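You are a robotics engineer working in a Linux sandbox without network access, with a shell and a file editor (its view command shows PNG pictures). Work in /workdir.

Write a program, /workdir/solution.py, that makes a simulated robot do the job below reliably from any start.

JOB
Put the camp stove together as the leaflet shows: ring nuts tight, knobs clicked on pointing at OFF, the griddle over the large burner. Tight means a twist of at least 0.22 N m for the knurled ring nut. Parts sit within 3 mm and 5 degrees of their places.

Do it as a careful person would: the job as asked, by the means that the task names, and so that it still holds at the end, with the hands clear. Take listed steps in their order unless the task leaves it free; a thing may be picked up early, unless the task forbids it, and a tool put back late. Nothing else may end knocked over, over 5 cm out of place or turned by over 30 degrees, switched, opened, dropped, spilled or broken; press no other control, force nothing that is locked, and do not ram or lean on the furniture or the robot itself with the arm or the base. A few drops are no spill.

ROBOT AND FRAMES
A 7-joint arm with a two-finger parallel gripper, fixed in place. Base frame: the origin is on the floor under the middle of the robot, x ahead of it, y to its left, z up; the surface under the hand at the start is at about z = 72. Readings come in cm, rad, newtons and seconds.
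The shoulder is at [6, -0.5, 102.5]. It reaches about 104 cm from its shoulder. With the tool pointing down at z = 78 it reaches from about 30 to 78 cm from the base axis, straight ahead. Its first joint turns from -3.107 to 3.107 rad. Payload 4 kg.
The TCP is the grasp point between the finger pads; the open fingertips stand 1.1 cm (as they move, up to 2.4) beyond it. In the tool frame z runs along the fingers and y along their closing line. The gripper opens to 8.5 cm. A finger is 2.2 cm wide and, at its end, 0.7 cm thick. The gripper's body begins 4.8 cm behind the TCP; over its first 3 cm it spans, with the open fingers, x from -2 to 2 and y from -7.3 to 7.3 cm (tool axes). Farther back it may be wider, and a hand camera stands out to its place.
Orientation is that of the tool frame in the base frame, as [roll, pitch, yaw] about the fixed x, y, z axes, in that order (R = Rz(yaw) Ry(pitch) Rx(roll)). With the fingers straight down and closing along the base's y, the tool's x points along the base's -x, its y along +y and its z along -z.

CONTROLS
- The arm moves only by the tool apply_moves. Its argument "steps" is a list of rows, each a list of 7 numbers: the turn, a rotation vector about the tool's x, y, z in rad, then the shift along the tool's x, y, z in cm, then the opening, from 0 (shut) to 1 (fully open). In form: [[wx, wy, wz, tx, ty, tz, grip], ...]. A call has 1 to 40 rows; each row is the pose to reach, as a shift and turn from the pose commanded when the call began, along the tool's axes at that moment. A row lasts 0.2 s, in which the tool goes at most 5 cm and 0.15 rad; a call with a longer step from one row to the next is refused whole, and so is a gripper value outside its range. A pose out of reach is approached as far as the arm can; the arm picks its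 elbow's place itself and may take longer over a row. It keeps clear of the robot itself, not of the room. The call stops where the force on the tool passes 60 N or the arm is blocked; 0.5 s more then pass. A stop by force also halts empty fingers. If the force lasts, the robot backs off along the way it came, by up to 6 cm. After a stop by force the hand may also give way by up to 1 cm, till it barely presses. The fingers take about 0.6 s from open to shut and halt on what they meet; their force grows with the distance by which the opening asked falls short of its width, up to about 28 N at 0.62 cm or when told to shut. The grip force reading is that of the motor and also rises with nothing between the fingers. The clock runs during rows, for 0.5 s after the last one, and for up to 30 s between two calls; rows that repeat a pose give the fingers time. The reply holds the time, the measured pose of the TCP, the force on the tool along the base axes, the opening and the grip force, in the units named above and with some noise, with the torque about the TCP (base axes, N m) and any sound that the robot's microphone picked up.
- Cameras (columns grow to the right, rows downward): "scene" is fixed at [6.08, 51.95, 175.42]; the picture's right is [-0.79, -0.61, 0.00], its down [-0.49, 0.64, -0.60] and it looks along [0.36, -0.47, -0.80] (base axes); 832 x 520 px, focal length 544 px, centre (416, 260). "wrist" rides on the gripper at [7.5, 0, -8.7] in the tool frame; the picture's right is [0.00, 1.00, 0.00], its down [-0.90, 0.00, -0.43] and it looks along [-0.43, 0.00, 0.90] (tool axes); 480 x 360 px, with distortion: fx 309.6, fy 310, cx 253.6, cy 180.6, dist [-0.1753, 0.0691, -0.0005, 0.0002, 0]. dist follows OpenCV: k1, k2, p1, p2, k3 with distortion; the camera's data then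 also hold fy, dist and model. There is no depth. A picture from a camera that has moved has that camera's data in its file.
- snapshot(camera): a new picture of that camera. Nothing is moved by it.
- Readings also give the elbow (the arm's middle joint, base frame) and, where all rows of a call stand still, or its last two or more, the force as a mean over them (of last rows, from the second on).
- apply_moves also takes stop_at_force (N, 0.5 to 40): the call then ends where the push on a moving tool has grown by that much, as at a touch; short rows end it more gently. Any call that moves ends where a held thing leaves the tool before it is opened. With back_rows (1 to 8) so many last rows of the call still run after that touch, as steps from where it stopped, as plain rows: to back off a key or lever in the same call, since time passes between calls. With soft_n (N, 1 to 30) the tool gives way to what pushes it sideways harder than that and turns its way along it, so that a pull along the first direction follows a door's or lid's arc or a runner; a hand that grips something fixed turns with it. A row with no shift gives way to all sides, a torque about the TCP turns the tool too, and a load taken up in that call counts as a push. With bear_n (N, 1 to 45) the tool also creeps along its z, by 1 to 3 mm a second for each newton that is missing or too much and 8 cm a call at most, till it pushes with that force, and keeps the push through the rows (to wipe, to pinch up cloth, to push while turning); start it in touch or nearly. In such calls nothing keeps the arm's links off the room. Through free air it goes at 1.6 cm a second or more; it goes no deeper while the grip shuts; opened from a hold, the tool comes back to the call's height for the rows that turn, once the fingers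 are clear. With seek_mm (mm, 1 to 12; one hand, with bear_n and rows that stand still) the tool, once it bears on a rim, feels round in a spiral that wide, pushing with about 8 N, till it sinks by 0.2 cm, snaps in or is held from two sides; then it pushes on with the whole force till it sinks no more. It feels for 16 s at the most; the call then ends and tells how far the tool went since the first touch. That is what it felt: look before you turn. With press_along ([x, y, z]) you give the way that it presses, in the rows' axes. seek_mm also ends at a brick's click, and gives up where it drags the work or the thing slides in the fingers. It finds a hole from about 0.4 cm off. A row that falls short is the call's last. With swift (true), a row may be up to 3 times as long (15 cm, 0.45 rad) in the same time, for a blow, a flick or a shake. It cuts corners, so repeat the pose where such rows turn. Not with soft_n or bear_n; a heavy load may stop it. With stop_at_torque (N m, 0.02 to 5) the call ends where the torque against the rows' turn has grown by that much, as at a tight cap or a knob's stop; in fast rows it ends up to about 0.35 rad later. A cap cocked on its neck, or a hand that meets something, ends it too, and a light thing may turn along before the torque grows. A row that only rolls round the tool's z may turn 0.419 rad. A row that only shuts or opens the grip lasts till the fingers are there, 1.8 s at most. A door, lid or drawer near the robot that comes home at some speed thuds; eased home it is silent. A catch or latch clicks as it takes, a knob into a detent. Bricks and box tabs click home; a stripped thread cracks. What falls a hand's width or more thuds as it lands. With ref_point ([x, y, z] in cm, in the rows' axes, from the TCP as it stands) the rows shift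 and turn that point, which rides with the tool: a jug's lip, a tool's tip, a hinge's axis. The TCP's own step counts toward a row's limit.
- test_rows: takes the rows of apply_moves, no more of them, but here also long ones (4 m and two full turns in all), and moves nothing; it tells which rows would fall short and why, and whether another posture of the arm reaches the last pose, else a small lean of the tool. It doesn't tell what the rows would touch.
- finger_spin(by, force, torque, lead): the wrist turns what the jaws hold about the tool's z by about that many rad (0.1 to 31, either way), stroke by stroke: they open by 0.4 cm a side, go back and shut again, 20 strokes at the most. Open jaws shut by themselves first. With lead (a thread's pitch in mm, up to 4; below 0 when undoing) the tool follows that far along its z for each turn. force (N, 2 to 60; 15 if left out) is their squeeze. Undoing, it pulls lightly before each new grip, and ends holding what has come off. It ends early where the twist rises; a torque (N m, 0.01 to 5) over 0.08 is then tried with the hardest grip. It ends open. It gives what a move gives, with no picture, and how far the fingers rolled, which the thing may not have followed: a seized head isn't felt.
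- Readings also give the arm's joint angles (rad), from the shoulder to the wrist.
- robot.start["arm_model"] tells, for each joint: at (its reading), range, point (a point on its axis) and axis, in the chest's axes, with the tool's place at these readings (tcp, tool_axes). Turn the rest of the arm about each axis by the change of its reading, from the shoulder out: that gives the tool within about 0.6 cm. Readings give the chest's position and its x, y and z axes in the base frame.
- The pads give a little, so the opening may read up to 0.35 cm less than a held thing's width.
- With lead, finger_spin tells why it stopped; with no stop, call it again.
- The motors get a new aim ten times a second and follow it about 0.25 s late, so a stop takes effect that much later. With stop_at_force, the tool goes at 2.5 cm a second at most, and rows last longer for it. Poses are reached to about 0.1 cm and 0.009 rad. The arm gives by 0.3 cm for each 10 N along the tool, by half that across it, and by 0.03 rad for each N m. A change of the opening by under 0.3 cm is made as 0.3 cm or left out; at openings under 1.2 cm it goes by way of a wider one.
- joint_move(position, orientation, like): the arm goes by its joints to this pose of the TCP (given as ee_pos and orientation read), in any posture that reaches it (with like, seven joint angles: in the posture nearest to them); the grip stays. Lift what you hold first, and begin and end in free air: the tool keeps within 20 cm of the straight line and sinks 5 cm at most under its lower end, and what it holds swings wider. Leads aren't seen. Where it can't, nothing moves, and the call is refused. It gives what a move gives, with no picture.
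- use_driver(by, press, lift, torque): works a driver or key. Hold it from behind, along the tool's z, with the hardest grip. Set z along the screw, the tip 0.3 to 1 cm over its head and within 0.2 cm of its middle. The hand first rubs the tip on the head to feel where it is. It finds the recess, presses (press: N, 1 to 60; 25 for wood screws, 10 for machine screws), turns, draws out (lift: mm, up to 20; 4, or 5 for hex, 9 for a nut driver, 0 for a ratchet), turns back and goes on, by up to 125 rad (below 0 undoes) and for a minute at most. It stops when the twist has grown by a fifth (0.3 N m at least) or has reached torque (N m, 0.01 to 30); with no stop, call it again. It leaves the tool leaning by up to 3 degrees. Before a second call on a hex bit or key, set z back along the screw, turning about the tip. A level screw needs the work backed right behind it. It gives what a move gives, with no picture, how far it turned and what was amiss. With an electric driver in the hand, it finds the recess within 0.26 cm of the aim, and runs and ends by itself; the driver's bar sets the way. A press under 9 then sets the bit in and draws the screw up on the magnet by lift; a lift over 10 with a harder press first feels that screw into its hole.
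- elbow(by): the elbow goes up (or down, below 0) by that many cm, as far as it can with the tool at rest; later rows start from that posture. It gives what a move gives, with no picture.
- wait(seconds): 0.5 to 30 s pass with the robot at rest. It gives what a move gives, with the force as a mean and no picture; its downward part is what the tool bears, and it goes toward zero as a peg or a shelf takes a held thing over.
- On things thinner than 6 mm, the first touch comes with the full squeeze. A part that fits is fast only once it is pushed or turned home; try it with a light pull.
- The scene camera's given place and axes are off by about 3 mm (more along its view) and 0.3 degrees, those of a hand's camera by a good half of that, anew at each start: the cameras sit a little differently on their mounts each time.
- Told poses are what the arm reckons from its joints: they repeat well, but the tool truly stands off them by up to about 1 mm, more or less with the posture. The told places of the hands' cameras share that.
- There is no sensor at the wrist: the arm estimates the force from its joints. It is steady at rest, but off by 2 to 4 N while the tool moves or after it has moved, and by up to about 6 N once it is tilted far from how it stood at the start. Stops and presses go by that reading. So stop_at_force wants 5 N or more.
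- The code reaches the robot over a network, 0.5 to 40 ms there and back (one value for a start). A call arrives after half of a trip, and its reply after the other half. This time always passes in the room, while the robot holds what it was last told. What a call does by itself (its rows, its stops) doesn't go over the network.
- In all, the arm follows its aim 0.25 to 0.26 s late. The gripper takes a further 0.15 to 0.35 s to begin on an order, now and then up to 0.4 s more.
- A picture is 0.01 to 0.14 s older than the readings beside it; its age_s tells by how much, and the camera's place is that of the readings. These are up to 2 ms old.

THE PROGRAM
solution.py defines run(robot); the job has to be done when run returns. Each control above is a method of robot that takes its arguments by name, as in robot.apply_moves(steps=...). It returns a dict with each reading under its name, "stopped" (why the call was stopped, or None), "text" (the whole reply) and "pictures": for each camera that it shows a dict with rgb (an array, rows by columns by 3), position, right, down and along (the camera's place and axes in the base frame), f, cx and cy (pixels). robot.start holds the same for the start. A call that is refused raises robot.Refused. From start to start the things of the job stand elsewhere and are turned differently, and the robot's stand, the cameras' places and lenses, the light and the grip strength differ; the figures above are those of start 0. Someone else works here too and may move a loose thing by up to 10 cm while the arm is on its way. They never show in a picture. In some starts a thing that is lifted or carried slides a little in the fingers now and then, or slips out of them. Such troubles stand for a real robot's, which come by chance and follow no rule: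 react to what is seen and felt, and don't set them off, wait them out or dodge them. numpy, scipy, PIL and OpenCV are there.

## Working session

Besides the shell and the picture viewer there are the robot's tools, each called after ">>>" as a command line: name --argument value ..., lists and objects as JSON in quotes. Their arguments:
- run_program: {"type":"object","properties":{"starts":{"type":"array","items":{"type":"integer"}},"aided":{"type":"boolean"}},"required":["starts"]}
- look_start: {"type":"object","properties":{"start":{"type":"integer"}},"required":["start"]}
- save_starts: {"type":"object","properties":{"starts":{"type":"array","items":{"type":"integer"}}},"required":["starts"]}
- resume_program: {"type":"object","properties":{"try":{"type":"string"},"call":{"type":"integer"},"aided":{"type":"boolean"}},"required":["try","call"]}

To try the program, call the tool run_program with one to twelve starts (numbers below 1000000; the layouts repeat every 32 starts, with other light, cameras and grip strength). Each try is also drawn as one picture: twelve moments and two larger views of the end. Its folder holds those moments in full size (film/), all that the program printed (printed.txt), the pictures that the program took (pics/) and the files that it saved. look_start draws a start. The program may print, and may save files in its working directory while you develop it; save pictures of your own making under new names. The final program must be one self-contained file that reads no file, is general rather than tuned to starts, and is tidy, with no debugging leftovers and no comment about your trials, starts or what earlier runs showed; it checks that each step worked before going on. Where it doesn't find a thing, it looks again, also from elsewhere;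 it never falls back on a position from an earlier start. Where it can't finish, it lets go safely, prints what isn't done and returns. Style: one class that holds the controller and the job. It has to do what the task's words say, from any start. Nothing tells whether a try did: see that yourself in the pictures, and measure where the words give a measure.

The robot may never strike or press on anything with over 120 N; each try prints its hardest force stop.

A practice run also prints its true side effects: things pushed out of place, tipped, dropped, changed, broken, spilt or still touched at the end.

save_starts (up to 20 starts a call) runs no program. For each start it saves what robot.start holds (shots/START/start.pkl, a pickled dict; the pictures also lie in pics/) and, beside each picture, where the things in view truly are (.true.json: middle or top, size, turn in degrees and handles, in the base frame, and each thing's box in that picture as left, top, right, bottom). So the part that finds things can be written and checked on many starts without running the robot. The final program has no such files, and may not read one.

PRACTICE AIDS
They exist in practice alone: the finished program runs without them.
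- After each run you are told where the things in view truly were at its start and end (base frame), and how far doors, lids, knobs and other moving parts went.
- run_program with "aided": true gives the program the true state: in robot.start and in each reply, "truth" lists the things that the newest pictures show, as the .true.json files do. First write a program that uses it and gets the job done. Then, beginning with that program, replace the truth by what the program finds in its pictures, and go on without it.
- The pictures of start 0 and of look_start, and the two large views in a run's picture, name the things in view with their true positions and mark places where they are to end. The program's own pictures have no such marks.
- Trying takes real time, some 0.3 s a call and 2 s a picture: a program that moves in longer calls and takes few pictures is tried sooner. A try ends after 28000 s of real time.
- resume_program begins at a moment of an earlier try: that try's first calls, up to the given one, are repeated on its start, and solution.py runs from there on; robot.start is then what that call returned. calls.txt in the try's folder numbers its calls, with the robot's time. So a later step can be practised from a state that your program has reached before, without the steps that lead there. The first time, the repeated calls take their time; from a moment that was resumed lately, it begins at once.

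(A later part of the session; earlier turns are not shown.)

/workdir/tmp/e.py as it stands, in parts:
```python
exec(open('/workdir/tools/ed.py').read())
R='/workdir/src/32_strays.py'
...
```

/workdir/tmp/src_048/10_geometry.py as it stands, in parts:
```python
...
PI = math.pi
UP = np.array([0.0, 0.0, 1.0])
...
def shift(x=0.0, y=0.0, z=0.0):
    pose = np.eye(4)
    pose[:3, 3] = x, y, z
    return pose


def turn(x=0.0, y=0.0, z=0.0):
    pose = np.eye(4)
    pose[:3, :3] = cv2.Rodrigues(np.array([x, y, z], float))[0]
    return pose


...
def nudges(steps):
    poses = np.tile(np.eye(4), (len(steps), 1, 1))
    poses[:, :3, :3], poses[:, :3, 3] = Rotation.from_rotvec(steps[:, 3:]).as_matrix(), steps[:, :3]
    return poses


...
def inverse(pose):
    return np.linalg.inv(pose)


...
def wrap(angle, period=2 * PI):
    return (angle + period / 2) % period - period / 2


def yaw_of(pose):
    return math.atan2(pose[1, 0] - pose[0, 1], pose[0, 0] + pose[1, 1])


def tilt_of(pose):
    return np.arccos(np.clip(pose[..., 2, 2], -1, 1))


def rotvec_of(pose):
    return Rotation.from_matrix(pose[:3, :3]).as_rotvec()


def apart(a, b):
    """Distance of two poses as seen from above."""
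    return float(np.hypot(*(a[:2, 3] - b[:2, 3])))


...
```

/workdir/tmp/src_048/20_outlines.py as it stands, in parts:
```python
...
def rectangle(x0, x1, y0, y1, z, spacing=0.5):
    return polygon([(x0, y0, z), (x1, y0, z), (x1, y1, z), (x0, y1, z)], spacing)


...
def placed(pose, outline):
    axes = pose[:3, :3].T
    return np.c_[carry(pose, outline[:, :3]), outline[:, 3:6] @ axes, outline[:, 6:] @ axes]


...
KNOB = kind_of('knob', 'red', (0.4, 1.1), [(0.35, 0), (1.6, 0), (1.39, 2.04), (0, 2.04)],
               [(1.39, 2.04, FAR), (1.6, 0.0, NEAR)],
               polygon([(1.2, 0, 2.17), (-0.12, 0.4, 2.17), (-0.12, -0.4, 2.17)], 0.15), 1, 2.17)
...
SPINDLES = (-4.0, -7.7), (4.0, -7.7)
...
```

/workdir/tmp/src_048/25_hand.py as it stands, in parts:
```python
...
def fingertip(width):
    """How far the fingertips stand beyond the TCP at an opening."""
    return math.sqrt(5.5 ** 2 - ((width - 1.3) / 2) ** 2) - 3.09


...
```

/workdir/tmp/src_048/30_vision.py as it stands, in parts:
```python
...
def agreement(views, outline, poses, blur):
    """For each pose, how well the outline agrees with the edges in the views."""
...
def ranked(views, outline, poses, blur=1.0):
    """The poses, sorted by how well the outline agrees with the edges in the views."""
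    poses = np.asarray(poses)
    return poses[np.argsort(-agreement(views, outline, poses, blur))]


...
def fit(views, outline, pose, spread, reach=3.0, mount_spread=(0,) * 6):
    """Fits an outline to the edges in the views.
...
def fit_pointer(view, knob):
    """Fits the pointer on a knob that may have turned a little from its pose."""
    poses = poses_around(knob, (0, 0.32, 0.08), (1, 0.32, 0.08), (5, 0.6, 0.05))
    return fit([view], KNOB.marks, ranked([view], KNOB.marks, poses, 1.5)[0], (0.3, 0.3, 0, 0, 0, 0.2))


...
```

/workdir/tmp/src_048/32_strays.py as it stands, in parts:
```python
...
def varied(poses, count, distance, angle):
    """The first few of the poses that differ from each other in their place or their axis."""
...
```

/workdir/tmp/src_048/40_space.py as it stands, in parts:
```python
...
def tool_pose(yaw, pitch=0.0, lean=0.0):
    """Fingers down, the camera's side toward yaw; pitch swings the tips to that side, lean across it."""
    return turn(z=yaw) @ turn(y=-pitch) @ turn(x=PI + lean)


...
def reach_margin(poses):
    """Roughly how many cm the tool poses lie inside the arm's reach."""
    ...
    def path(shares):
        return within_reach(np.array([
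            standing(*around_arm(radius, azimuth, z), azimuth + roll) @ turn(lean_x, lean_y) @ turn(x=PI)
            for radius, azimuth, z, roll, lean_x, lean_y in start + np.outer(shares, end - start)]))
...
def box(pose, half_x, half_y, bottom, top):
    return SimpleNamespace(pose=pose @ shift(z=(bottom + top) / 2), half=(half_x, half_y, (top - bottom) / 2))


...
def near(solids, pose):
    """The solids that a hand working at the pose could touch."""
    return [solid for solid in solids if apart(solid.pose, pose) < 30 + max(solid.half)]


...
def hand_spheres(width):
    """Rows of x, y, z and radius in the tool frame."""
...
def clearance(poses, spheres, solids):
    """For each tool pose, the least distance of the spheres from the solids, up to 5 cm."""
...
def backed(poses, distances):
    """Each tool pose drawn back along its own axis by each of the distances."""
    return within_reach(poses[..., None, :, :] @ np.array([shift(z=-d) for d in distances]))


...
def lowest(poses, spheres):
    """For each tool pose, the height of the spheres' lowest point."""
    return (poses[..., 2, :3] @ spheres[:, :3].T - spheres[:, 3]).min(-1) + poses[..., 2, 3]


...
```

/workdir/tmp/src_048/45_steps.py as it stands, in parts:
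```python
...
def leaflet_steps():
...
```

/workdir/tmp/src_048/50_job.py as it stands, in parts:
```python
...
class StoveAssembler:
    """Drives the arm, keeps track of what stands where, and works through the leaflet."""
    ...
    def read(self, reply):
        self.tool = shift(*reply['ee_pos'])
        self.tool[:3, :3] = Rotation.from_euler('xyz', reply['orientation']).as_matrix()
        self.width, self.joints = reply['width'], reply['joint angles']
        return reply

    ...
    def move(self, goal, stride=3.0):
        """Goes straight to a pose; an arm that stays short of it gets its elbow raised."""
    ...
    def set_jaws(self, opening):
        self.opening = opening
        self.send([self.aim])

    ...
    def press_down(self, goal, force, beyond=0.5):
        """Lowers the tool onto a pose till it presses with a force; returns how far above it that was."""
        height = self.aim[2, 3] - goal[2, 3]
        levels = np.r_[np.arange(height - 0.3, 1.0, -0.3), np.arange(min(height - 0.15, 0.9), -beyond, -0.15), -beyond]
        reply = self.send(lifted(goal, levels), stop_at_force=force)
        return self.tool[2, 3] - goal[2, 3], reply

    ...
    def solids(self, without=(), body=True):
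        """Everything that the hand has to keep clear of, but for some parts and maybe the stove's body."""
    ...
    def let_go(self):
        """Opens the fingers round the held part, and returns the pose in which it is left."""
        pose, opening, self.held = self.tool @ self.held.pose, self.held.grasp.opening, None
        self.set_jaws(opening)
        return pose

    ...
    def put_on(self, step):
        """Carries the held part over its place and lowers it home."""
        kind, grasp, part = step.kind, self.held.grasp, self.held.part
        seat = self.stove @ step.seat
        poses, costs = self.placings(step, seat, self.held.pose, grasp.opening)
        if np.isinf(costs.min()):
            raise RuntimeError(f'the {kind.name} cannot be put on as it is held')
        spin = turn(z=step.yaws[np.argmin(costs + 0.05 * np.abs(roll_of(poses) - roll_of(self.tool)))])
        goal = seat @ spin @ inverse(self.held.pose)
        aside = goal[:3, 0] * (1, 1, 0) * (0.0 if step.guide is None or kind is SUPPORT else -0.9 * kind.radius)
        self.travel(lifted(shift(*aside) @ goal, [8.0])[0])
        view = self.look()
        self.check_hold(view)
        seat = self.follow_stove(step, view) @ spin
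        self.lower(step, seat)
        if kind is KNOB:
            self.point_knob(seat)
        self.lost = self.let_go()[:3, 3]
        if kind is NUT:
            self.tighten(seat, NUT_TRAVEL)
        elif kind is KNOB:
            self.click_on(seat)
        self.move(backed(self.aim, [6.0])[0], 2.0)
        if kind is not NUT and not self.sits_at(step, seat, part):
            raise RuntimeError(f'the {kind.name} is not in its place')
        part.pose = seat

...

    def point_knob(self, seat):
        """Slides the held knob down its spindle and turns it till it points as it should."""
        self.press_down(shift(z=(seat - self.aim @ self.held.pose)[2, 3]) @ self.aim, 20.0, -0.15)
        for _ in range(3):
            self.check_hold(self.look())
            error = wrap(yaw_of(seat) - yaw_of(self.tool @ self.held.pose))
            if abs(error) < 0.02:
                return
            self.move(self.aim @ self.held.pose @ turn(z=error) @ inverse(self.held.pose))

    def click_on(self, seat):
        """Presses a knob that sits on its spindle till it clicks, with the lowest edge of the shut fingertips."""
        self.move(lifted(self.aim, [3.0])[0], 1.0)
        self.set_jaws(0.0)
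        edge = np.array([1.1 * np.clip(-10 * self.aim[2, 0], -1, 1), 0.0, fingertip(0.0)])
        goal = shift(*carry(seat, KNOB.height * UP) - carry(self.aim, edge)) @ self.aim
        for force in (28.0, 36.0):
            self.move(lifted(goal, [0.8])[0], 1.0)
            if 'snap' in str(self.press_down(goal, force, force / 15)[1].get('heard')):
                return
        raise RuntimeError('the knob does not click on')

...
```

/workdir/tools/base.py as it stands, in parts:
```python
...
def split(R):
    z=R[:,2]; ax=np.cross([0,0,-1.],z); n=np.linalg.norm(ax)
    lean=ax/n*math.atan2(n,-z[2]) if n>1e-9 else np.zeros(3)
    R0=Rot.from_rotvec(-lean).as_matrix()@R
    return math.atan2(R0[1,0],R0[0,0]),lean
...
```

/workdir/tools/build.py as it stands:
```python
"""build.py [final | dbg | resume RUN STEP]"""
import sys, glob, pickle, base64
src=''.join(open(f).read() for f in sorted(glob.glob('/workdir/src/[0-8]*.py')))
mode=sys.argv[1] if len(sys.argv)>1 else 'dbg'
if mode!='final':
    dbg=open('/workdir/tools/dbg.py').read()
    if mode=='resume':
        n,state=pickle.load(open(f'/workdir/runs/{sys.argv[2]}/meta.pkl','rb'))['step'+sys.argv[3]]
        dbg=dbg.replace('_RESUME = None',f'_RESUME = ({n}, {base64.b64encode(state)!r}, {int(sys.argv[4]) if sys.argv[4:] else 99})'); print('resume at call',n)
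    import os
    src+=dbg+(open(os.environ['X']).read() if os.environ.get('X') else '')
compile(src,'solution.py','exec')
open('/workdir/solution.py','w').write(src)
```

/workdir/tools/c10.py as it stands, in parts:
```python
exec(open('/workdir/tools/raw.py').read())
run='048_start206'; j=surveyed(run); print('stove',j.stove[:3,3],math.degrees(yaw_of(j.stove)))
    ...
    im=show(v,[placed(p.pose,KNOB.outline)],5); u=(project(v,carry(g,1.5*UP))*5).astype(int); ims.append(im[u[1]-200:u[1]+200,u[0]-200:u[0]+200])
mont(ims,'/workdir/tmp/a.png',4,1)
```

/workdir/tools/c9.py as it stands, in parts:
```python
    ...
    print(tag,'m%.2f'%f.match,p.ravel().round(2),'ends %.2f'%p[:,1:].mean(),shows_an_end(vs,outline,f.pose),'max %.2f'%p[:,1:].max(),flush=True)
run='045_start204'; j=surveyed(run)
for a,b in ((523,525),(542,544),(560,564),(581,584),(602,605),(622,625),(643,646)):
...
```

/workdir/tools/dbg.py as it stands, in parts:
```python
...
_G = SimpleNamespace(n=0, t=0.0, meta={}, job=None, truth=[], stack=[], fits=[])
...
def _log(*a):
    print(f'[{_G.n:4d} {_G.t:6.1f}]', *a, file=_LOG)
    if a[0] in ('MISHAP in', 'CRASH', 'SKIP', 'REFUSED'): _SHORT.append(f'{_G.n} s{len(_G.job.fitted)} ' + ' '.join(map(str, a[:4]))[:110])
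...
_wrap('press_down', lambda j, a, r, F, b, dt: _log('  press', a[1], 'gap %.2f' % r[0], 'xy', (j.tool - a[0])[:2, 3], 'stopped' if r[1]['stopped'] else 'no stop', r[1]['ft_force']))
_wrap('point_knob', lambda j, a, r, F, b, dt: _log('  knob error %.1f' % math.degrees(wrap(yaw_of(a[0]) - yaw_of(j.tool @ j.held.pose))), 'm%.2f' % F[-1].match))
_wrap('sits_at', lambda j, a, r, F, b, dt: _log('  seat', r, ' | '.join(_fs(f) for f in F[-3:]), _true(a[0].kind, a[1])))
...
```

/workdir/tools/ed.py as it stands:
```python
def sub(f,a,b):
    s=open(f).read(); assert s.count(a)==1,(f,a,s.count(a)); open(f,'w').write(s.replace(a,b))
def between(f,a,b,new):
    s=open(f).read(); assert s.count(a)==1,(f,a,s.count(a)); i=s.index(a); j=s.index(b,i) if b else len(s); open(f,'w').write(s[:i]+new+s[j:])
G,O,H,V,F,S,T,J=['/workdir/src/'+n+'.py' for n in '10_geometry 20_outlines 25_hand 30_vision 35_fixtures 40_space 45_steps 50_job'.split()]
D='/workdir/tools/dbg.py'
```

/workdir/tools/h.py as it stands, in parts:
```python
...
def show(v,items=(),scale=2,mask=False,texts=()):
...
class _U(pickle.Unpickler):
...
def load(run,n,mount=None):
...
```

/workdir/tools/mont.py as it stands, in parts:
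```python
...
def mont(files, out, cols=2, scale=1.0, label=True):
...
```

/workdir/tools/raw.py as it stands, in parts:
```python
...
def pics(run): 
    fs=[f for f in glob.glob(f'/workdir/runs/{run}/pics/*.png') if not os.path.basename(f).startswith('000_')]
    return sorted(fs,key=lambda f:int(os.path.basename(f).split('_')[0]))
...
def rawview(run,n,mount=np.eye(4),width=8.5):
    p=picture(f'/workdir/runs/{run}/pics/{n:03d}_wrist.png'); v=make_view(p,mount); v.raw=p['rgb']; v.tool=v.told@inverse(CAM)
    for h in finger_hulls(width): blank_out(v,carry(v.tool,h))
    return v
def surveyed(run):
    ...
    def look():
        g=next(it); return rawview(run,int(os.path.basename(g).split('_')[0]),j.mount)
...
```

```bash
cd /workdir && python3 - <<'EOF'
exec(open('tools/ed.py').read())
between(J,'    def point_knob(self, seat):','    def click_on(','''    def point_knob(self, seat, pose, grasp):
        """Turns a knob that was let go at a pose till it points as it should; each release may turn it a little."""
        for _ in range(3):
            found = fit_pointer(self.look(), pose)
            error = wrap(yaw_of(seat) - yaw_of(found.pose))
            if found.match < 0.5 or abs(error) < 0.025:
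                return
            self.set_jaws(grasp.width - 0.8)
            self.move(pose @ turn(z=error) @ inverse(pose) @ self.aim)
            self.set_jaws(grasp.opening)

''')
sub(J,'''            self.point_knob(seat)
        self.lost = self.let_go()[:3, 3]
''','''            self.press_down(shift(z=(seat - self.aim @ self.held.pose)[2, 3]) @ self.aim, 20.0, -0.15)
        pose = self.let_go()
        self.lost = pose[:3, 3]
''')
sub(J,'''        elif kind is KNOB:
            self.click_on(seat)
''','''        elif kind is KNOB:
            self.point_knob(seat, pose, grasp)
            self.click_on(seat)
''')
sub(D,"""_log('  knob error %.1f' % math.degrees(wrap(yaw_of(a[0]) - yaw_of(j.tool @ j.held.pose))), 'm%.2f' % F[-1].match))""","""_log('  knob error', [('%.1f' % math.degrees(wrap(yaw_of(a[0]) - yaw_of(f.pose))), 'm%.2f' % f.match) for f in F]))""")
EOF
python3 tools/build.py final; cp -r src tmp/src_050
cat > tools/c11.py <<'EOF'
exec(open('/workdir/tools/raw.py').read())
from scipy.optimize import least_squares
PL=rectangle(-5.5,5.5,-5,5,0.0,0.5); PL[:,6:]=0
def both(o): 
    a=o.copy(); a[:,6:]=UP; return a
PL=both(PL[(np.abs(PL[:,0])<4.4)|(PL[:,1]<3.9)])
def search(views,place):
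    rng=np.random.default_rng(0); n=200000
    st=np.c_[rng.normal(place[:2],4,(n,2)),rng.uniform(72,82,n),rng.normal(0,0.5,(n,2)),np.zeros(n)]
    poses=nudges(st)@nudges(np.c_[np.zeros((n,5)),rng.uniform(-PI,PI,n)])
    sc=np.concatenate([agreement(views,PL[::2],poses[i:i+20000],5) for i in range(0,n,20000)])
    poses=poses[np.argsort(-sc)[:300]]
    for blur,sp in ((4,.6),(3,.4),(2,.25),(1,.15)):
        p=np.repeat(poses,60,0)@nudges(rng.normal(0,sp,(len(poses)*60,6))*(1,1,1,.15,.15,.15))
        poses=varied(ranked(views,PL,np.concatenate([poses,p]),blur),200,0.6,0.15)
    return max((fit(views,PL,p,(.4,.4,.4,.1,.1,.1)) for p in poses[:6]),key=lambda f:f.match)
ims=[]
for run,ns,place in (('048_start213',(463,465,467,469),(62,0)),('045_start204',(517,519,521,523),(62,15))):
    j=surveyed(run); ex=[int(os.path.basename(f).split('_')[0]) for f in pics(run)]
    ns=[n for n in ex if n>=ns[0]-2][:4] if '204' in run else ns
    views=[rawview(run,n,j.mount) for n in ns]
    f=search(views,np.array(place,float)); print(run,ns,f.match,f.pose[:3,3],math.degrees(tilt_of(f.pose)))
    ims+=[show(v,[placed(f.pose,PL)],1) for v in views]
    j.sightings=[]; j.shields=j.shields[2:] if '213' in run else j.shields[2:]
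    j.fitted=[SimpleNamespace(kind=s.kind,pose=j.stove@s.seat@turn(z=s.yaws[0])) for s in leaflet_steps()[:16]]
    G=[]
    for k in range(4):
        h,w=(5,5.5) if k%2==0 else (5.5,5)
        for u in np.arange(-w+1.2,w-1,0.8):
            for a in np.radians(np.arange(-70,71,10)):
                for flip in (0,PI):
                    # plate frame with edge at +y -> shield-like frame (z up = +y)
                    G.append(turn(z=k*PI/2)@shift(u,h-1.0,0)@turn(x=-PI/2)@turn(y=a)@tool_pose(flip)@shift(z=0.5-fingertip(0.22)))
    poses=f.pose@np.array(G); hand=hand_spheres(2.0); m=reach_margin(poses); lo=lowest(poses,hand)-72
    sol=near(j.solids(),f.pose)+[box(f.pose,5.5,5,-.11,.11)]
    c=clearance(backed(poses,(0,1.5,3.5,6)),hand,sol).min(1)
    ok=(lo>0.3)&(c>0.15); print(len(G),'free',ok.sum(),'reach',(ok&(m>0)).sum(),np.sort(np.minimum(c,lo))[::-1][:5])
    for i in np.argsort(-m*ok+~ok*1e3)[:4]:
        if ok[i]: print('   m%.1f c%.2f lo%.1f'%(m[i],c[i],lo[i]),poses[i][:3,3],poses[i][:3,2])
mont(ims,'/workdir/tmp/a.png',4,0.8)
EOF
time python3 tools/c11.py
```

```text
048_start213 (463, 465, 467, 469) 0.5655916387022826 [67.36 11.76 73.05] 74.13854936799208
1260 free 170 reach 170 [0.89 0.89 0.89 0.89 0.89]
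   m9.5 c0.30 lo3.0 [66.32 15.02 77.84] [ 0.19 -0.5  -0.85]
   m9.4 c0.78 lo3.5 [66.12 14.41 78.32] [ 0.19 -0.5  -0.85]
   m9.3 c0.89 lo4.0 [65.92 13.8  78.79] [ 0.19 -0.5  -0.85]
   m9.2 c0.89 lo4.5 [65.73 13.19 79.27] [ 0.19 -0.5  -0.85]
045_start204 [517, 519, 521, 523] 0.8445759530832979 [62.94 20.35 74.32] 17.285941903995838
1260 free 0 reach 0 [-2.59 -2.64 -2.75 -2.83 -2.85]
real	0m52.979s
user	0m50.934s
sys	0m2.436s
```

View /workdir/tmp/a.png

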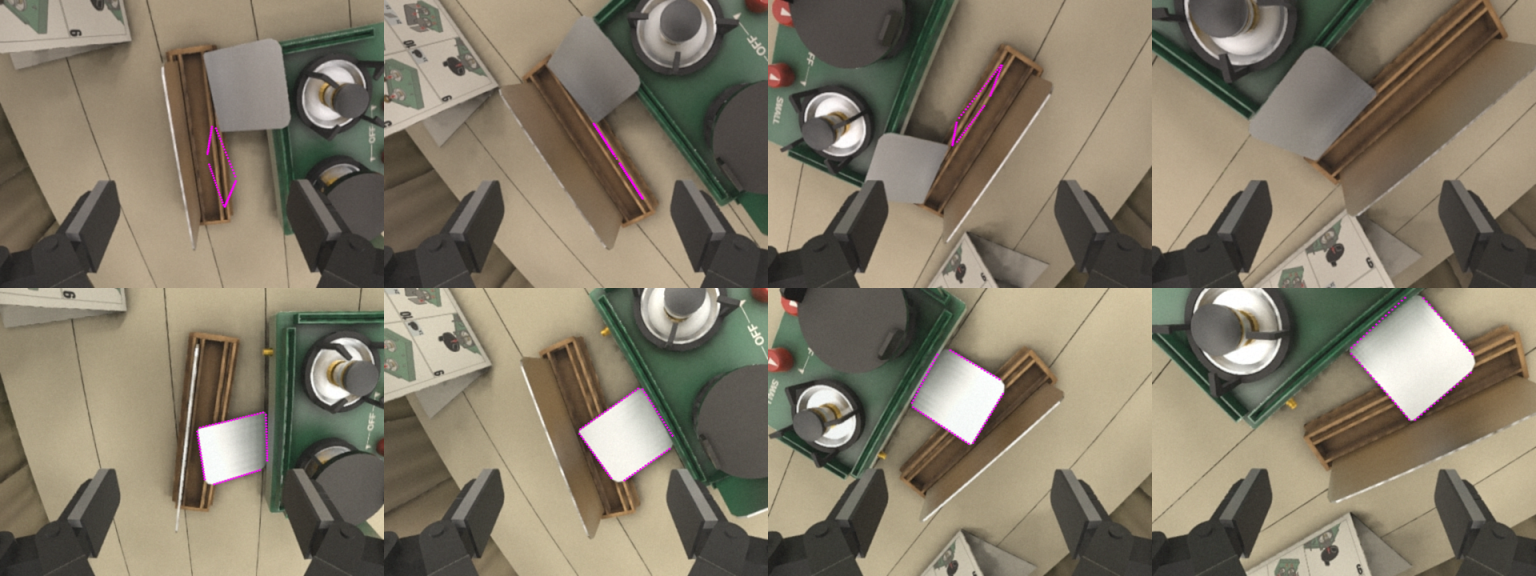

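```bash
cd /workdir && sed -i "s/rng.normal(place\[:2\],4,(n,2)),rng.uniform(72,82,n)/rng.normal(place[:2],0.5,(n,2)),rng.uniform(76.8,77.6,n)/; s/,('045_start204',(517,519,521,523),(62,15)))/,)/; s/(62,0))/(61.6,0))/; s/n=200000/n=40000/" tools/c11.py && python3 tools/c11.py
```

```text
048_start213 (463, 465, 467, 469) 0.7900088879862298 [61.64  0.04 77.36] 26.927992757767598
1260 free 17 reach 6 [0.89 0.89 0.85 0.85 0.66]
   m0.4 c0.21 lo1.3 [60.63 -6.09 77.9 ] [ 0.45  0.87 -0.23]
   m0.4 c0.21 lo1.3 [60.63 -6.09 77.9 ] [ 0.45  0.87 -0.23]
   m0.3 c0.85 lo0.9 [61.34 -6.09 77.54] [ 0.45  0.87 -0.23]
   m0.3 c0.85 lo0.9 [61.34 -6.09 77.54] [ 0.45  0.87 -0.23]
```

```bash
cd /workdir && cat > tools/x_knob5.py <<'EOF'
_all = leaflet_steps()
leaflet_steps = lambda: [_all[12], _all[13]]
_wg = wall_grasps
def wall_grasps(kind, tilt):
    g = _wg(kind, tilt)
    if len(_G.job.fitted) == 0 and tilt < 0.2:
        g = [x for x in g if PI - tilt_of(x.pose) > 0.4]
    return g
_lw = StoveAssembler.lower
StoveAssembler.lower = lambda self, step, seat: _lw(self, step, seat @ turn(z=0.12 if self.fitted else -0.1))
EOF
X=tools/x_knob5.py python3 tools/build.py dbg
```

```text
(no output)
```

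>>> run_program --starts '[206,167,2004]' --aided true

```text
start 206: the program ran to its end; ended at 209 s after 113 calls; force stops 0; side effects: none; picture: runs/050_start206/film.png
truly, at the start (base frame, cm): camp stove body middle [40.1, 11.9, 75.9], turned -97.0 degrees; drip bowl middle [58.5, -12.7, 72.7], turned -95.0 degrees; large burner cup middle [34.1, -12.3, 73.2], turned 122.0 degrees; large flame ring middle [38.7, -33.5, 72.7], turned 74.0 degrees; large burner top middle [63.5, 56.7, 72.6], turned 13.0 degrees; pan support middle [77.9, 40.4, 75.3], turned 61.0 degrees; drip bowl middle [58.5, -25.0, 72.7], turned -90.0 degrees; small burner cup middle [31.4, -32.7, 73.2], turned -89.0 degrees; small flame ring middle [36.4, -26.2, 72.7], turned 93.0 degrees; small burner top middle [59.7, -33.2, 72.6], turned 7.0 degrees; pan support middle [41.9, 52.5, 75.3], turned -88.0 degrees; short wind shield middle [59.6, 25.7, 78.0], turned -88.0 degrees; short wind shield middle [60.2, 10.9, 78.0], turned -88.0 degrees; long wind shield middle [64.1, 18.5, 78.0], turned -88.0 degrees; pitta griddle middle [50.3, 37.9, 73.8], turned -179.0 degrees; knurled ring nut middle [41.6, -11.2, 72.5], turned 43.0 degrees
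truly, at the end (base frame, cm): camp stove body middle [40.1, 11.9, 75.9], turned -97.0 degrees; drip bowl middle [58.5, -12.7, 72.7], turned -95.0 degrees; large burner cup middle [34.1, -12.3, 73.2], turned 122.0 degrees; large flame ring middle [38.7, -33.5, 72.7], turned 74.0 degrees; large burner top middle [63.5, 56.7, 72.6], turned 13.0 degrees; pan support middle [77.9, 40.4, 75.3], turned 61.0 degrees; drip bowl middle [58.5, -25.0, 72.7], turned -90.0 degrees; small burner cup middle [31.4, -32.7, 73.2], turned -89.0 degrees; small flame ring middle [36.4, -26.2, 72.7], turned 93.0 degrees; small burner top middle [59.7, -33.2, 72.6], turned 7.0 degrees; pan support middle [41.9, 52.5, 75.3], turned -88.0 degrees; short wind shield middle [59.6, 25.7, 78.0], turned -88.0 degrees; short wind shield middle [60.2, 10.9, 78.0], turned -88.0 degrees; long wind shield middle [64.1, 18.5, 78.0], turned -88.0 degrees; pitta griddle middle [50.3, 37.9, 73.8], turned -179.0 degrees; knurled ring nut middle [41.6, -11.2, 72.5], turned 43.0 degrees
50 s0 MISHAP in pick/plan : there is no way to take the knob
52 s0 MISHAP in pick/plan : there is no way to take the knob
fitted 2, 2 notes

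start 167: the program ran to its end; ended at 197 s after 97 calls; force stops 0; side effects: none; picture: runs/050_start167/film.png
truly, at the start (base frame, cm): camp stove body middle [24.9, 44.5, 75.9], turned -47.0 degrees; drip bowl middle [57.8, 40.9, 72.7], turned -140.0 degrees; large burner cup middle [11.7, 33.0, 73.2], turned -160.0 degrees; large flame ring middle [43.2, 14.1, 72.7], turned 157.0 degrees; large burner top middle [26.8, 82.0, 72.6], turned -110.0 degrees; pan support middle [14.5, 71.1, 75.3], turned -52.0 degrees; drip bowl middle [67.3, 18.7, 72.7], turned 78.0 degrees; small burner cup middle [46.7, 43.4, 73.2], turned 51.0 degrees; small flame ring middle [52.4, 17.3, 72.7], turned -97.0 degrees; small burner top middle [29.3, 18.6, 72.6], turned -38.0 degrees; pan support middle [-3.7, 79.9, 75.3], turned -111.0 degrees; short wind shield middle [29.6, 62.7, 78.0], turned -30.0 degrees; short wind shield middle [42.4, 55.3, 78.0], turned -30.0 degrees; long wind shield middle [38.1, 62.6, 78.0], turned -30.0 degrees; pitta griddle middle [4.4, 57.5, 73.8], turned -32.0 degrees; knurled ring nut middle [33.6, 23.9, 72.5], turned -80.0 degrees
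truly, at the end (base frame, cm): camp stove body middle [24.9, 44.5, 75.9], turned -47.0 degrees; drip bowl middle [57.8, 40.9, 72.7], turned -140.0 degrees; large burner cup middle [11.7, 33.0, 73.2], turned -160.0 degrees; large flame ring middle [43.2, 14.1, 72.7], turned 157.0 degrees; large burner top middle [26.8, 82.0, 72.6], turned -110.0 degrees; pan support middle [14.5, 71.1, 75.3], turned -52.0 degrees; drip bowl middle [67.3, 18.7, 72.7], turned 78.0 degrees; small burner cup middle [46.7, 43.4, 73.2], turned 51.0 degrees; small flame ring middle [52.4, 17.3, 72.7], turned -97.0 degrees; small burner top middle [29.3, 18.6, 72.6], turned -38.0 degrees; pan support middle [-3.7, 79.9, 75.3], turned -111.0 degrees; short wind shield middle [29.6, 62.7, 78.0], turned -30.0 degrees; short wind shield middle [42.4, 55.3, 78.0], turned -30.0 degrees; long wind shield middle [38.1, 62.6, 78.0], turned -30.0 degrees; pitta griddle middle [4.4, 57.5, 73.8], turned -32.0 degrees; knurled ring nut middle [33.6, 23.9, 72.5], turned -80.0 degrees
fitted 2, 0 notes

start 2004: the program ran to its end; ended at 179 s after 104 calls; force stops 0; side effects: none; picture: runs/050_start2004/film.png
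truly, at the start (base frame, cm): camp stove body middle [38.0, -3.5, 75.9], turned 86.0 degrees; drip bowl middle [59.6, -28.0, 72.7], turned -73.0 degrees; large burner cup middle [42.8, -57.5, 73.2], turned 9.0 degrees; large flame ring middle [36.2, -38.3, 72.7], turned 6.0 degrees; large burner top middle [44.8, 35.4, 72.6], turned -88.0 degrees; pan support middle [57.0, 18.5, 75.3], turned -90.0 degrees; drip bowl middle [56.9, -51.9, 72.7], turned 105.0 degrees; small burner cup middle [44.8, -34.9, 73.2], turned -76.0 degrees; small flame ring middle [33.7, -30.5, 72.7], turned -110.0 degrees; small burner top middle [33.9, -49.4, 72.6], turned -44.0 degrees; pan support middle [57.3, 34.7, 75.3], turned -120.0 degrees; short wind shield middle [60.0, 3.3, 78.0], turned -65.0 degrees; short wind shield middle [66.3, -10.1, 78.0], turned -65.0 degrees; long wind shield middle [66.9, -1.6, 78.0], turned -65.0 degrees; pitta griddle middle [40.5, 21.0, 73.8], turned -89.0 degrees; knurled ring nut middle [37.1, -24.1, 72.5], turned 26.0 degrees
truly, at the end (base frame, cm): camp stove body middle [38.0, -3.5, 75.9], turned 86.0 degrees; drip bowl middle [59.6, -28.0, 72.7], turned -73.0 degrees; large burner cup middle [42.8, -57.5, 73.2], turned 9.0 degrees; large flame ring middle [36.2, -38.3, 72.7], turned 6.0 degrees; large burner top middle [44.8, 35.4, 72.6], turned -88.0 degrees; pan support middle [57.0, 18.5, 75.3], turned -90.0 degrees; drip bowl middle [56.9, -51.9, 72.7], turned 105.0 degrees; small burner cup middle [44.8, -34.9, 73.2], turned -76.0 degrees; small flame ring middle [33.7, -30.5, 72.7], turned -110.0 degrees; small burner top middle [33.9, -49.4, 72.6], turned -44.0 degrees; pan support middle [57.3, 34.7, 75.3], turned -120.0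 degrees; short wind shield middle [60.0, 3.3, 78.0], turned -65.0 degrees; short wind shield middle [66.3, -10.1, 78.0], turned -65.0 degrees; long wind shield middle [66.9, -1.6, 78.0], turned -65.0 degrees; pitta griddle middle [40.5, 21.0, 73.8], turned -89.0 degrees; knurled ring nut middle [37.1, -24.1, 72.5], turned 26.0 degrees
fitted 2, 0 notes
```

```bash
cd /workdir && grep -h "STEP\|knob error\|seat\|MISHAP\|HEARD\|press\|END" runs/050_start*/log.txt | cut -c1-170
```

```text
[  40   96.9] STEP 0 knob
[  55  140.1]   press 6.0 gap 0.12 xy [0.01 0.04] stopped [1.1, -1.6, 2.4]
[  56  140.8]   press 20.0 gap 0.12 xy [0. 0.] no stop [0.9, -1.8, 2.2]
[  62  145.5]   knob error [('5.4', 'm0.97'), ('-0.2', 'm0.97')]
[  66  153.0] HEARD snap put_on/click_on/press_down
[  66  153.0]   press 28.0 gap 0.01 xy [-0.01  0.04] stopped [2.2, -2.9, 2.3]
[  68  154.7]   seat True m0.98 s1.00 [0.01 0.02 0.  ] [ 0.   0.  -0.1] TRUE d[0.14 0.06 0.01] tilt 0 yaw -47.0/43
[  68  154.7] STEP 1 knob
[  83  179.1]   press 6.0 gap 0.15 xy [-0.04 -0.03] stopped [0.7, -2.4, 3.2]
[  84  179.8]   press 20.0 gap 0.15 xy [0.   0.01] no stop [0.7, -2.4, 3.0]
[  90  184.9]   knob error [('-6.7', 'm0.99'), ('0.0', 'm0.99')]
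[  94  192.6] HEARD snap put_on/click_on/press_down
[  94  192.6]   press 28.0 gap 0.02 xy [ 0.05 -0.  ] stopped [1.9, 0.0, 3.3]
[  96  194.2]   seat True m0.96 s1.00 [-0.02 -0.04  0.  ] [0.  0.  2.3] TRUE d[-5.29  5.83  0.01] tilt 0 yaw -47.0/43
[  97  197.5] END fitted 2 cpu 70
[  46   74.0] STEP 0 knob
[  62  122.9]   press 6.0 gap 0.07 xy [-0.  0.] stopped [0.8, 1.5, 2.3]
[  63  123.6]   press 20.0 gap 0.08 xy [-0.01 -0.01] no stop [0.6, 1.4, 1.5]
[  69  128.7]   knob error [('6.0', 'm0.74'), ('-0.5', 'm0.72')]
[  73  136.3] HEARD snap put_on/click_on/press_down
[  73  136.3]   press 28.0 gap 0.02 xy [0.02 0.08] stopped [-3.2, 0.6, 2.3]
[  75  138.0]   seat True m0.63 s1.00 [ 0.02 -0.    0.  ] [ 0.  0. -3.] 
[  75  138.0] STEP 1 knob
[  90  161.5]   press 6.0 gap 0.14 xy [0.02 0.01] stopped [-1.0, 0.2, 3.0]
[  91  162.2]   press 20.0 gap 0.14 xy [ 0.01 -0.01] no stop [-1.0, -0.1, 2.7]
[  97  167.2]   knob error [('-6.8', 'm0.81'), ('-0.3', 'm0.83')]
[ 101  174.9] HEARD snap put_on/click_on/press_down
[ 101  174.9]   press 28.0 gap -0.01 xy [ 0.04 -0.02] stopped [-3.3, 0.7, 2.1]
[ 103  176.6]   seat True m0.66 s1.00 [ 0.18 -0.01  0.  ] [0.  0.  0.3] 
[ 104  179.0] END fitted 2 cpu 32
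[  50   81.8] STEP 0 knob
[  50   81.8] MISHAP in pick/plan : there is no way to take the knob | []
[  52  105.5] MISHAP in pick/plan : there is no way to take the knob | []
[  69  138.0]   press 6.0 gap 0.16 xy [0.03 0.04] stopped [-0.5, -1.1, 2.3]
[  70  138.7]   press 20.0 gap 0.16 xy [ 0.   -0.01] no stop [-0.5, -1.3, 2.1]
[  76  144.0]   knob error [('6.7', 'm0.98'), ('-0.4', 'm0.99')]
[  80  151.6] HEARD snap put_on/click_on/press_down
[  80  151.6]   press 28.0 gap 0.01 xy [0.   0.04] stopped [0.0, -2.1, 3.2]
[  82  153.3]   seat True m0.96 s1.00 [ 0.05 -0.02  0.  ] [0.  0.  0.5] TRUE d[-0.04  0.09  0.02] tilt 0 yaw -97.0/-7
[  82  153.3] STEP 1 knob
[  99  191.9]   press 6.0 gap 0.14 xy [0.03 0.02] stopped [0.7, -0.8, 1.3]
[ 100  192.6]   press 20.0 gap 0.14 xy [0. 0.] no stop [0.7, -0.8, 1.1]
[ 106  197.8]   knob error [('-7.2', 'm0.99'), ('0.3', 'm0.99')]
[ 110  205.2] HEARD snap put_on/click_on/press_down
[ 110  205.2]   press 28.0 gap -0.00 xy [-0.04  0.02] stopped [-0.1, -0.9, 1.6]
[ 112  206.9]   seat True m0.97 s1.00 [0. 0. 0.] [ 0.   0.  -0.5] TRUE d[0.97 8.03 0.02] tilt 0 yaw -97.0/-7
[ 113  209.3] END fitted 2 cpu 33
```

```bash
cd /workdir && cat > tools/c12.py <<'EOF'
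exec(open('/workdir/tools/raw.py').read())
import re
out=[]
for d in sorted(glob.glob('/workdir/runs/04[1-3]_start*')+glob.glob('/workdir/runs/05*_start*')):
    if not os.path.exists(d+'/meta.pkl'): continue
    meta=pickle.load(open(d+'/meta.pkl','rb')); calls=meta['calls']; kind=''
    for l in open(d+'/log.txt'):
        if ' STEP ' in l: kind=l
        if 'knob error' in l: e=re.findall(r"-?\d+\.\d(?!\d)",l.split('error')[1])[-1]
        if '  seat ' in l and 'knob' in kind:
            n=int(l[1:5]); y=float(re.findall(r'\[([^\]]*)\]',l)[2].split()[2])
            cs=[c for c in calls if n-4<c[0]<=n and 'click_on' in c[2]]
            if len(cs)<2: continue
            P=[]
            for c in cs[-2:]:
                T=shift(*c[3]); T[:3,:3]=Rotation.from_euler('xyz',c[4]).as_matrix(); P.append(T)
            st=_U(_io.BytesIO(meta[n]['state'])).load(); 
            seat=min((st['stove']@shift(*a,0.3)@turn(z=PI/2) for a in SPINDLES),key=lambda s:apart(s,P[1]))
            rel=inverse(seat)@P[1]; yaw=math.degrees(math.atan2(rel[1,0],rel[0,0]))
            out.append((abs(y+float(e)),os.path.basename(d),round(y+float(e),1),'pitch %.0f'%(180-math.degrees(tilt_of(P[0]))),'handyaw %.0f'%yaw,'dyaw %.2f'%math.degrees(rotvec_of(P[1]@inverse(P[0]))[2]),'dxy',(inverse(P[0])@shift(*(P[1]-P[0])[:2,3])@P[0])[:2,3]))
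out.sort(reverse=True)
for o in out[:16]: print(*o[1:])
print('rest',[(o[3][6:],o[2]) for o in out[16:]])
EOF
python3 tools/c12.py
```

```text
050_start2004 -3.5 pitch 26 handyaw 75 dyaw 0.06 dxy [-0.13  0.02]
043_start192 2.4 pitch 0 handyaw -0 dyaw -0.00 dxy [0.09 0.04]
050_start167 2.3 pitch 0 handyaw -74 dyaw -0.00 dxy [0.01 0.  ]
043_start191 2.2 pitch 0 handyaw -46 dyaw -0.00 dxy [0.07 0.03]
043_start182 2.1 pitch 0 handyaw -30 dyaw -0.11 dxy [0.03 0.01]
043_start189 2.0 pitch 1 handyaw -136 dyaw -0.12 dxy [ 0.09 -0.12]
042_start169 1.9 pitch 1 handyaw -45 dyaw -0.12 dxy [-0.06 -0.05]
043_start191 1.6 pitch 0 handyaw -30 dyaw 0.00 dxy [-0.   -0.01]
043_start186 1.2 pitch 0 handyaw 14 dyaw -0.00 dxy [ 0.07 -0.06]
042_start169 1.2 pitch 0 handyaw -29 dyaw -0.00 dxy [-0.07 -0.01]
042_start177 -1.0 pitch 8 handyaw 43 dyaw -0.03 dxy [0.01 0.07]
041_start165 1.0 pitch 31 handyaw -87 dyaw 0.11 dxy [-0.03  0.03]
043_start185 -0.9 pitch 0 handyaw 29 dyaw 0.00 dxy [0.04 0.  ]
043_start181 -0.9 pitch 2 handyaw -26 dyaw -0.11 dxy [ 0.02 -0.01]
043_start188 0.8 pitch 0 handyaw -44 dyaw -0.00 dxy [ 0.03 -0.01]
043_start186 0.8 pitch 2 handyaw -45 dyaw -0.12 dxy [ 0.05 -0.06]
rest [('2', 0.8), ('0', -0.7), ('31', -0.7), ('1', 0.7), ('1', -0.5), ('0', 0.5), ('0', 0.4), ('0', -0.4), ('26', -0.3), ('1', 0.3), ('0', 0.3), ('1', -0.3), ('31', -0.3), ('0', -0.3), ('0', -0.2), ('1', 0.2), ('1', -0.2), ('0', -0.2), ('1', 0.2), ('1', 0.2), ('0', 0.2), ('1', 0.2), ('0', -0.2), ('1', 0.2), ('0', -0.2), ('1', -0.1), ('0', -0.1), ('0', 0.1), ('0', 0.1), ('0', -0.1), ('0', 0.1), ('0', -0.1), ('0', -0.1), ('26', 0.1), ('0', -0.1), ('0', 0.0), ('1', 0.0), ('2', 0.0), ('0', 0.0), ('1', 0.0), ('0', -0.0), ('1', 0.0), ('0', 0.0), ('0', 0.0)]
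```

```bash
cd /workdir && python3 tools/build.py final && awk 'length>120{print FILENAME": "FNR}' solution.py; cp solution.py tmp/final_051.py; diff tmp/final_048.py solution.py
```

```text
1685,1686c1685,1687
<             self.point_knob(seat)
<         self.lost = self.let_go()[:3, 3]
---
>             self.press_down(shift(z=(seat - self.aim @ self.held.pose)[2, 3]) @ self.aim, 20.0, -0.15)
>         pose = self.let_go()
>         self.lost = pose[:3, 3]
1689a1691
>             self.point_knob(seat, pose, grasp)
1712,1714c1714,1715
<     def point_knob(self, seat):
<         """Slides the held knob down its spindle and turns it till it points as it should."""
<         self.press_down(shift(z=(seat - self.aim @ self.held.pose)[2, 3]) @ self.aim, 20.0, -0.15)
---
>     def point_knob(self, seat, pose, grasp):
>         """Turns a knob that was let go at a pose till it points as it should; each release may turn it a little."""
1716,1718c1717,1719
<             self.check_hold(self.look())
<             error = wrap(yaw_of(seat) - yaw_of(self.tool @ self.held.pose))
<             if abs(error) < 0.02:
---
>             found = fit_pointer(self.look(), pose)
>             error = wrap(yaw_of(seat) - yaw_of(found.pose))
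>             if found.match < 0.5 or abs(error) < 0.025:
1720c1721,1723
<             self.move(self.aim @ self.held.pose @ turn(z=error) @ inverse(self.held.pose))
---
>             self.set_jaws(grasp.width - 0.8)
>             self.move(pose @ turn(z=error) @ inverse(pose) @ self.aim)
>             self.set_jaws(grasp.opening)
```

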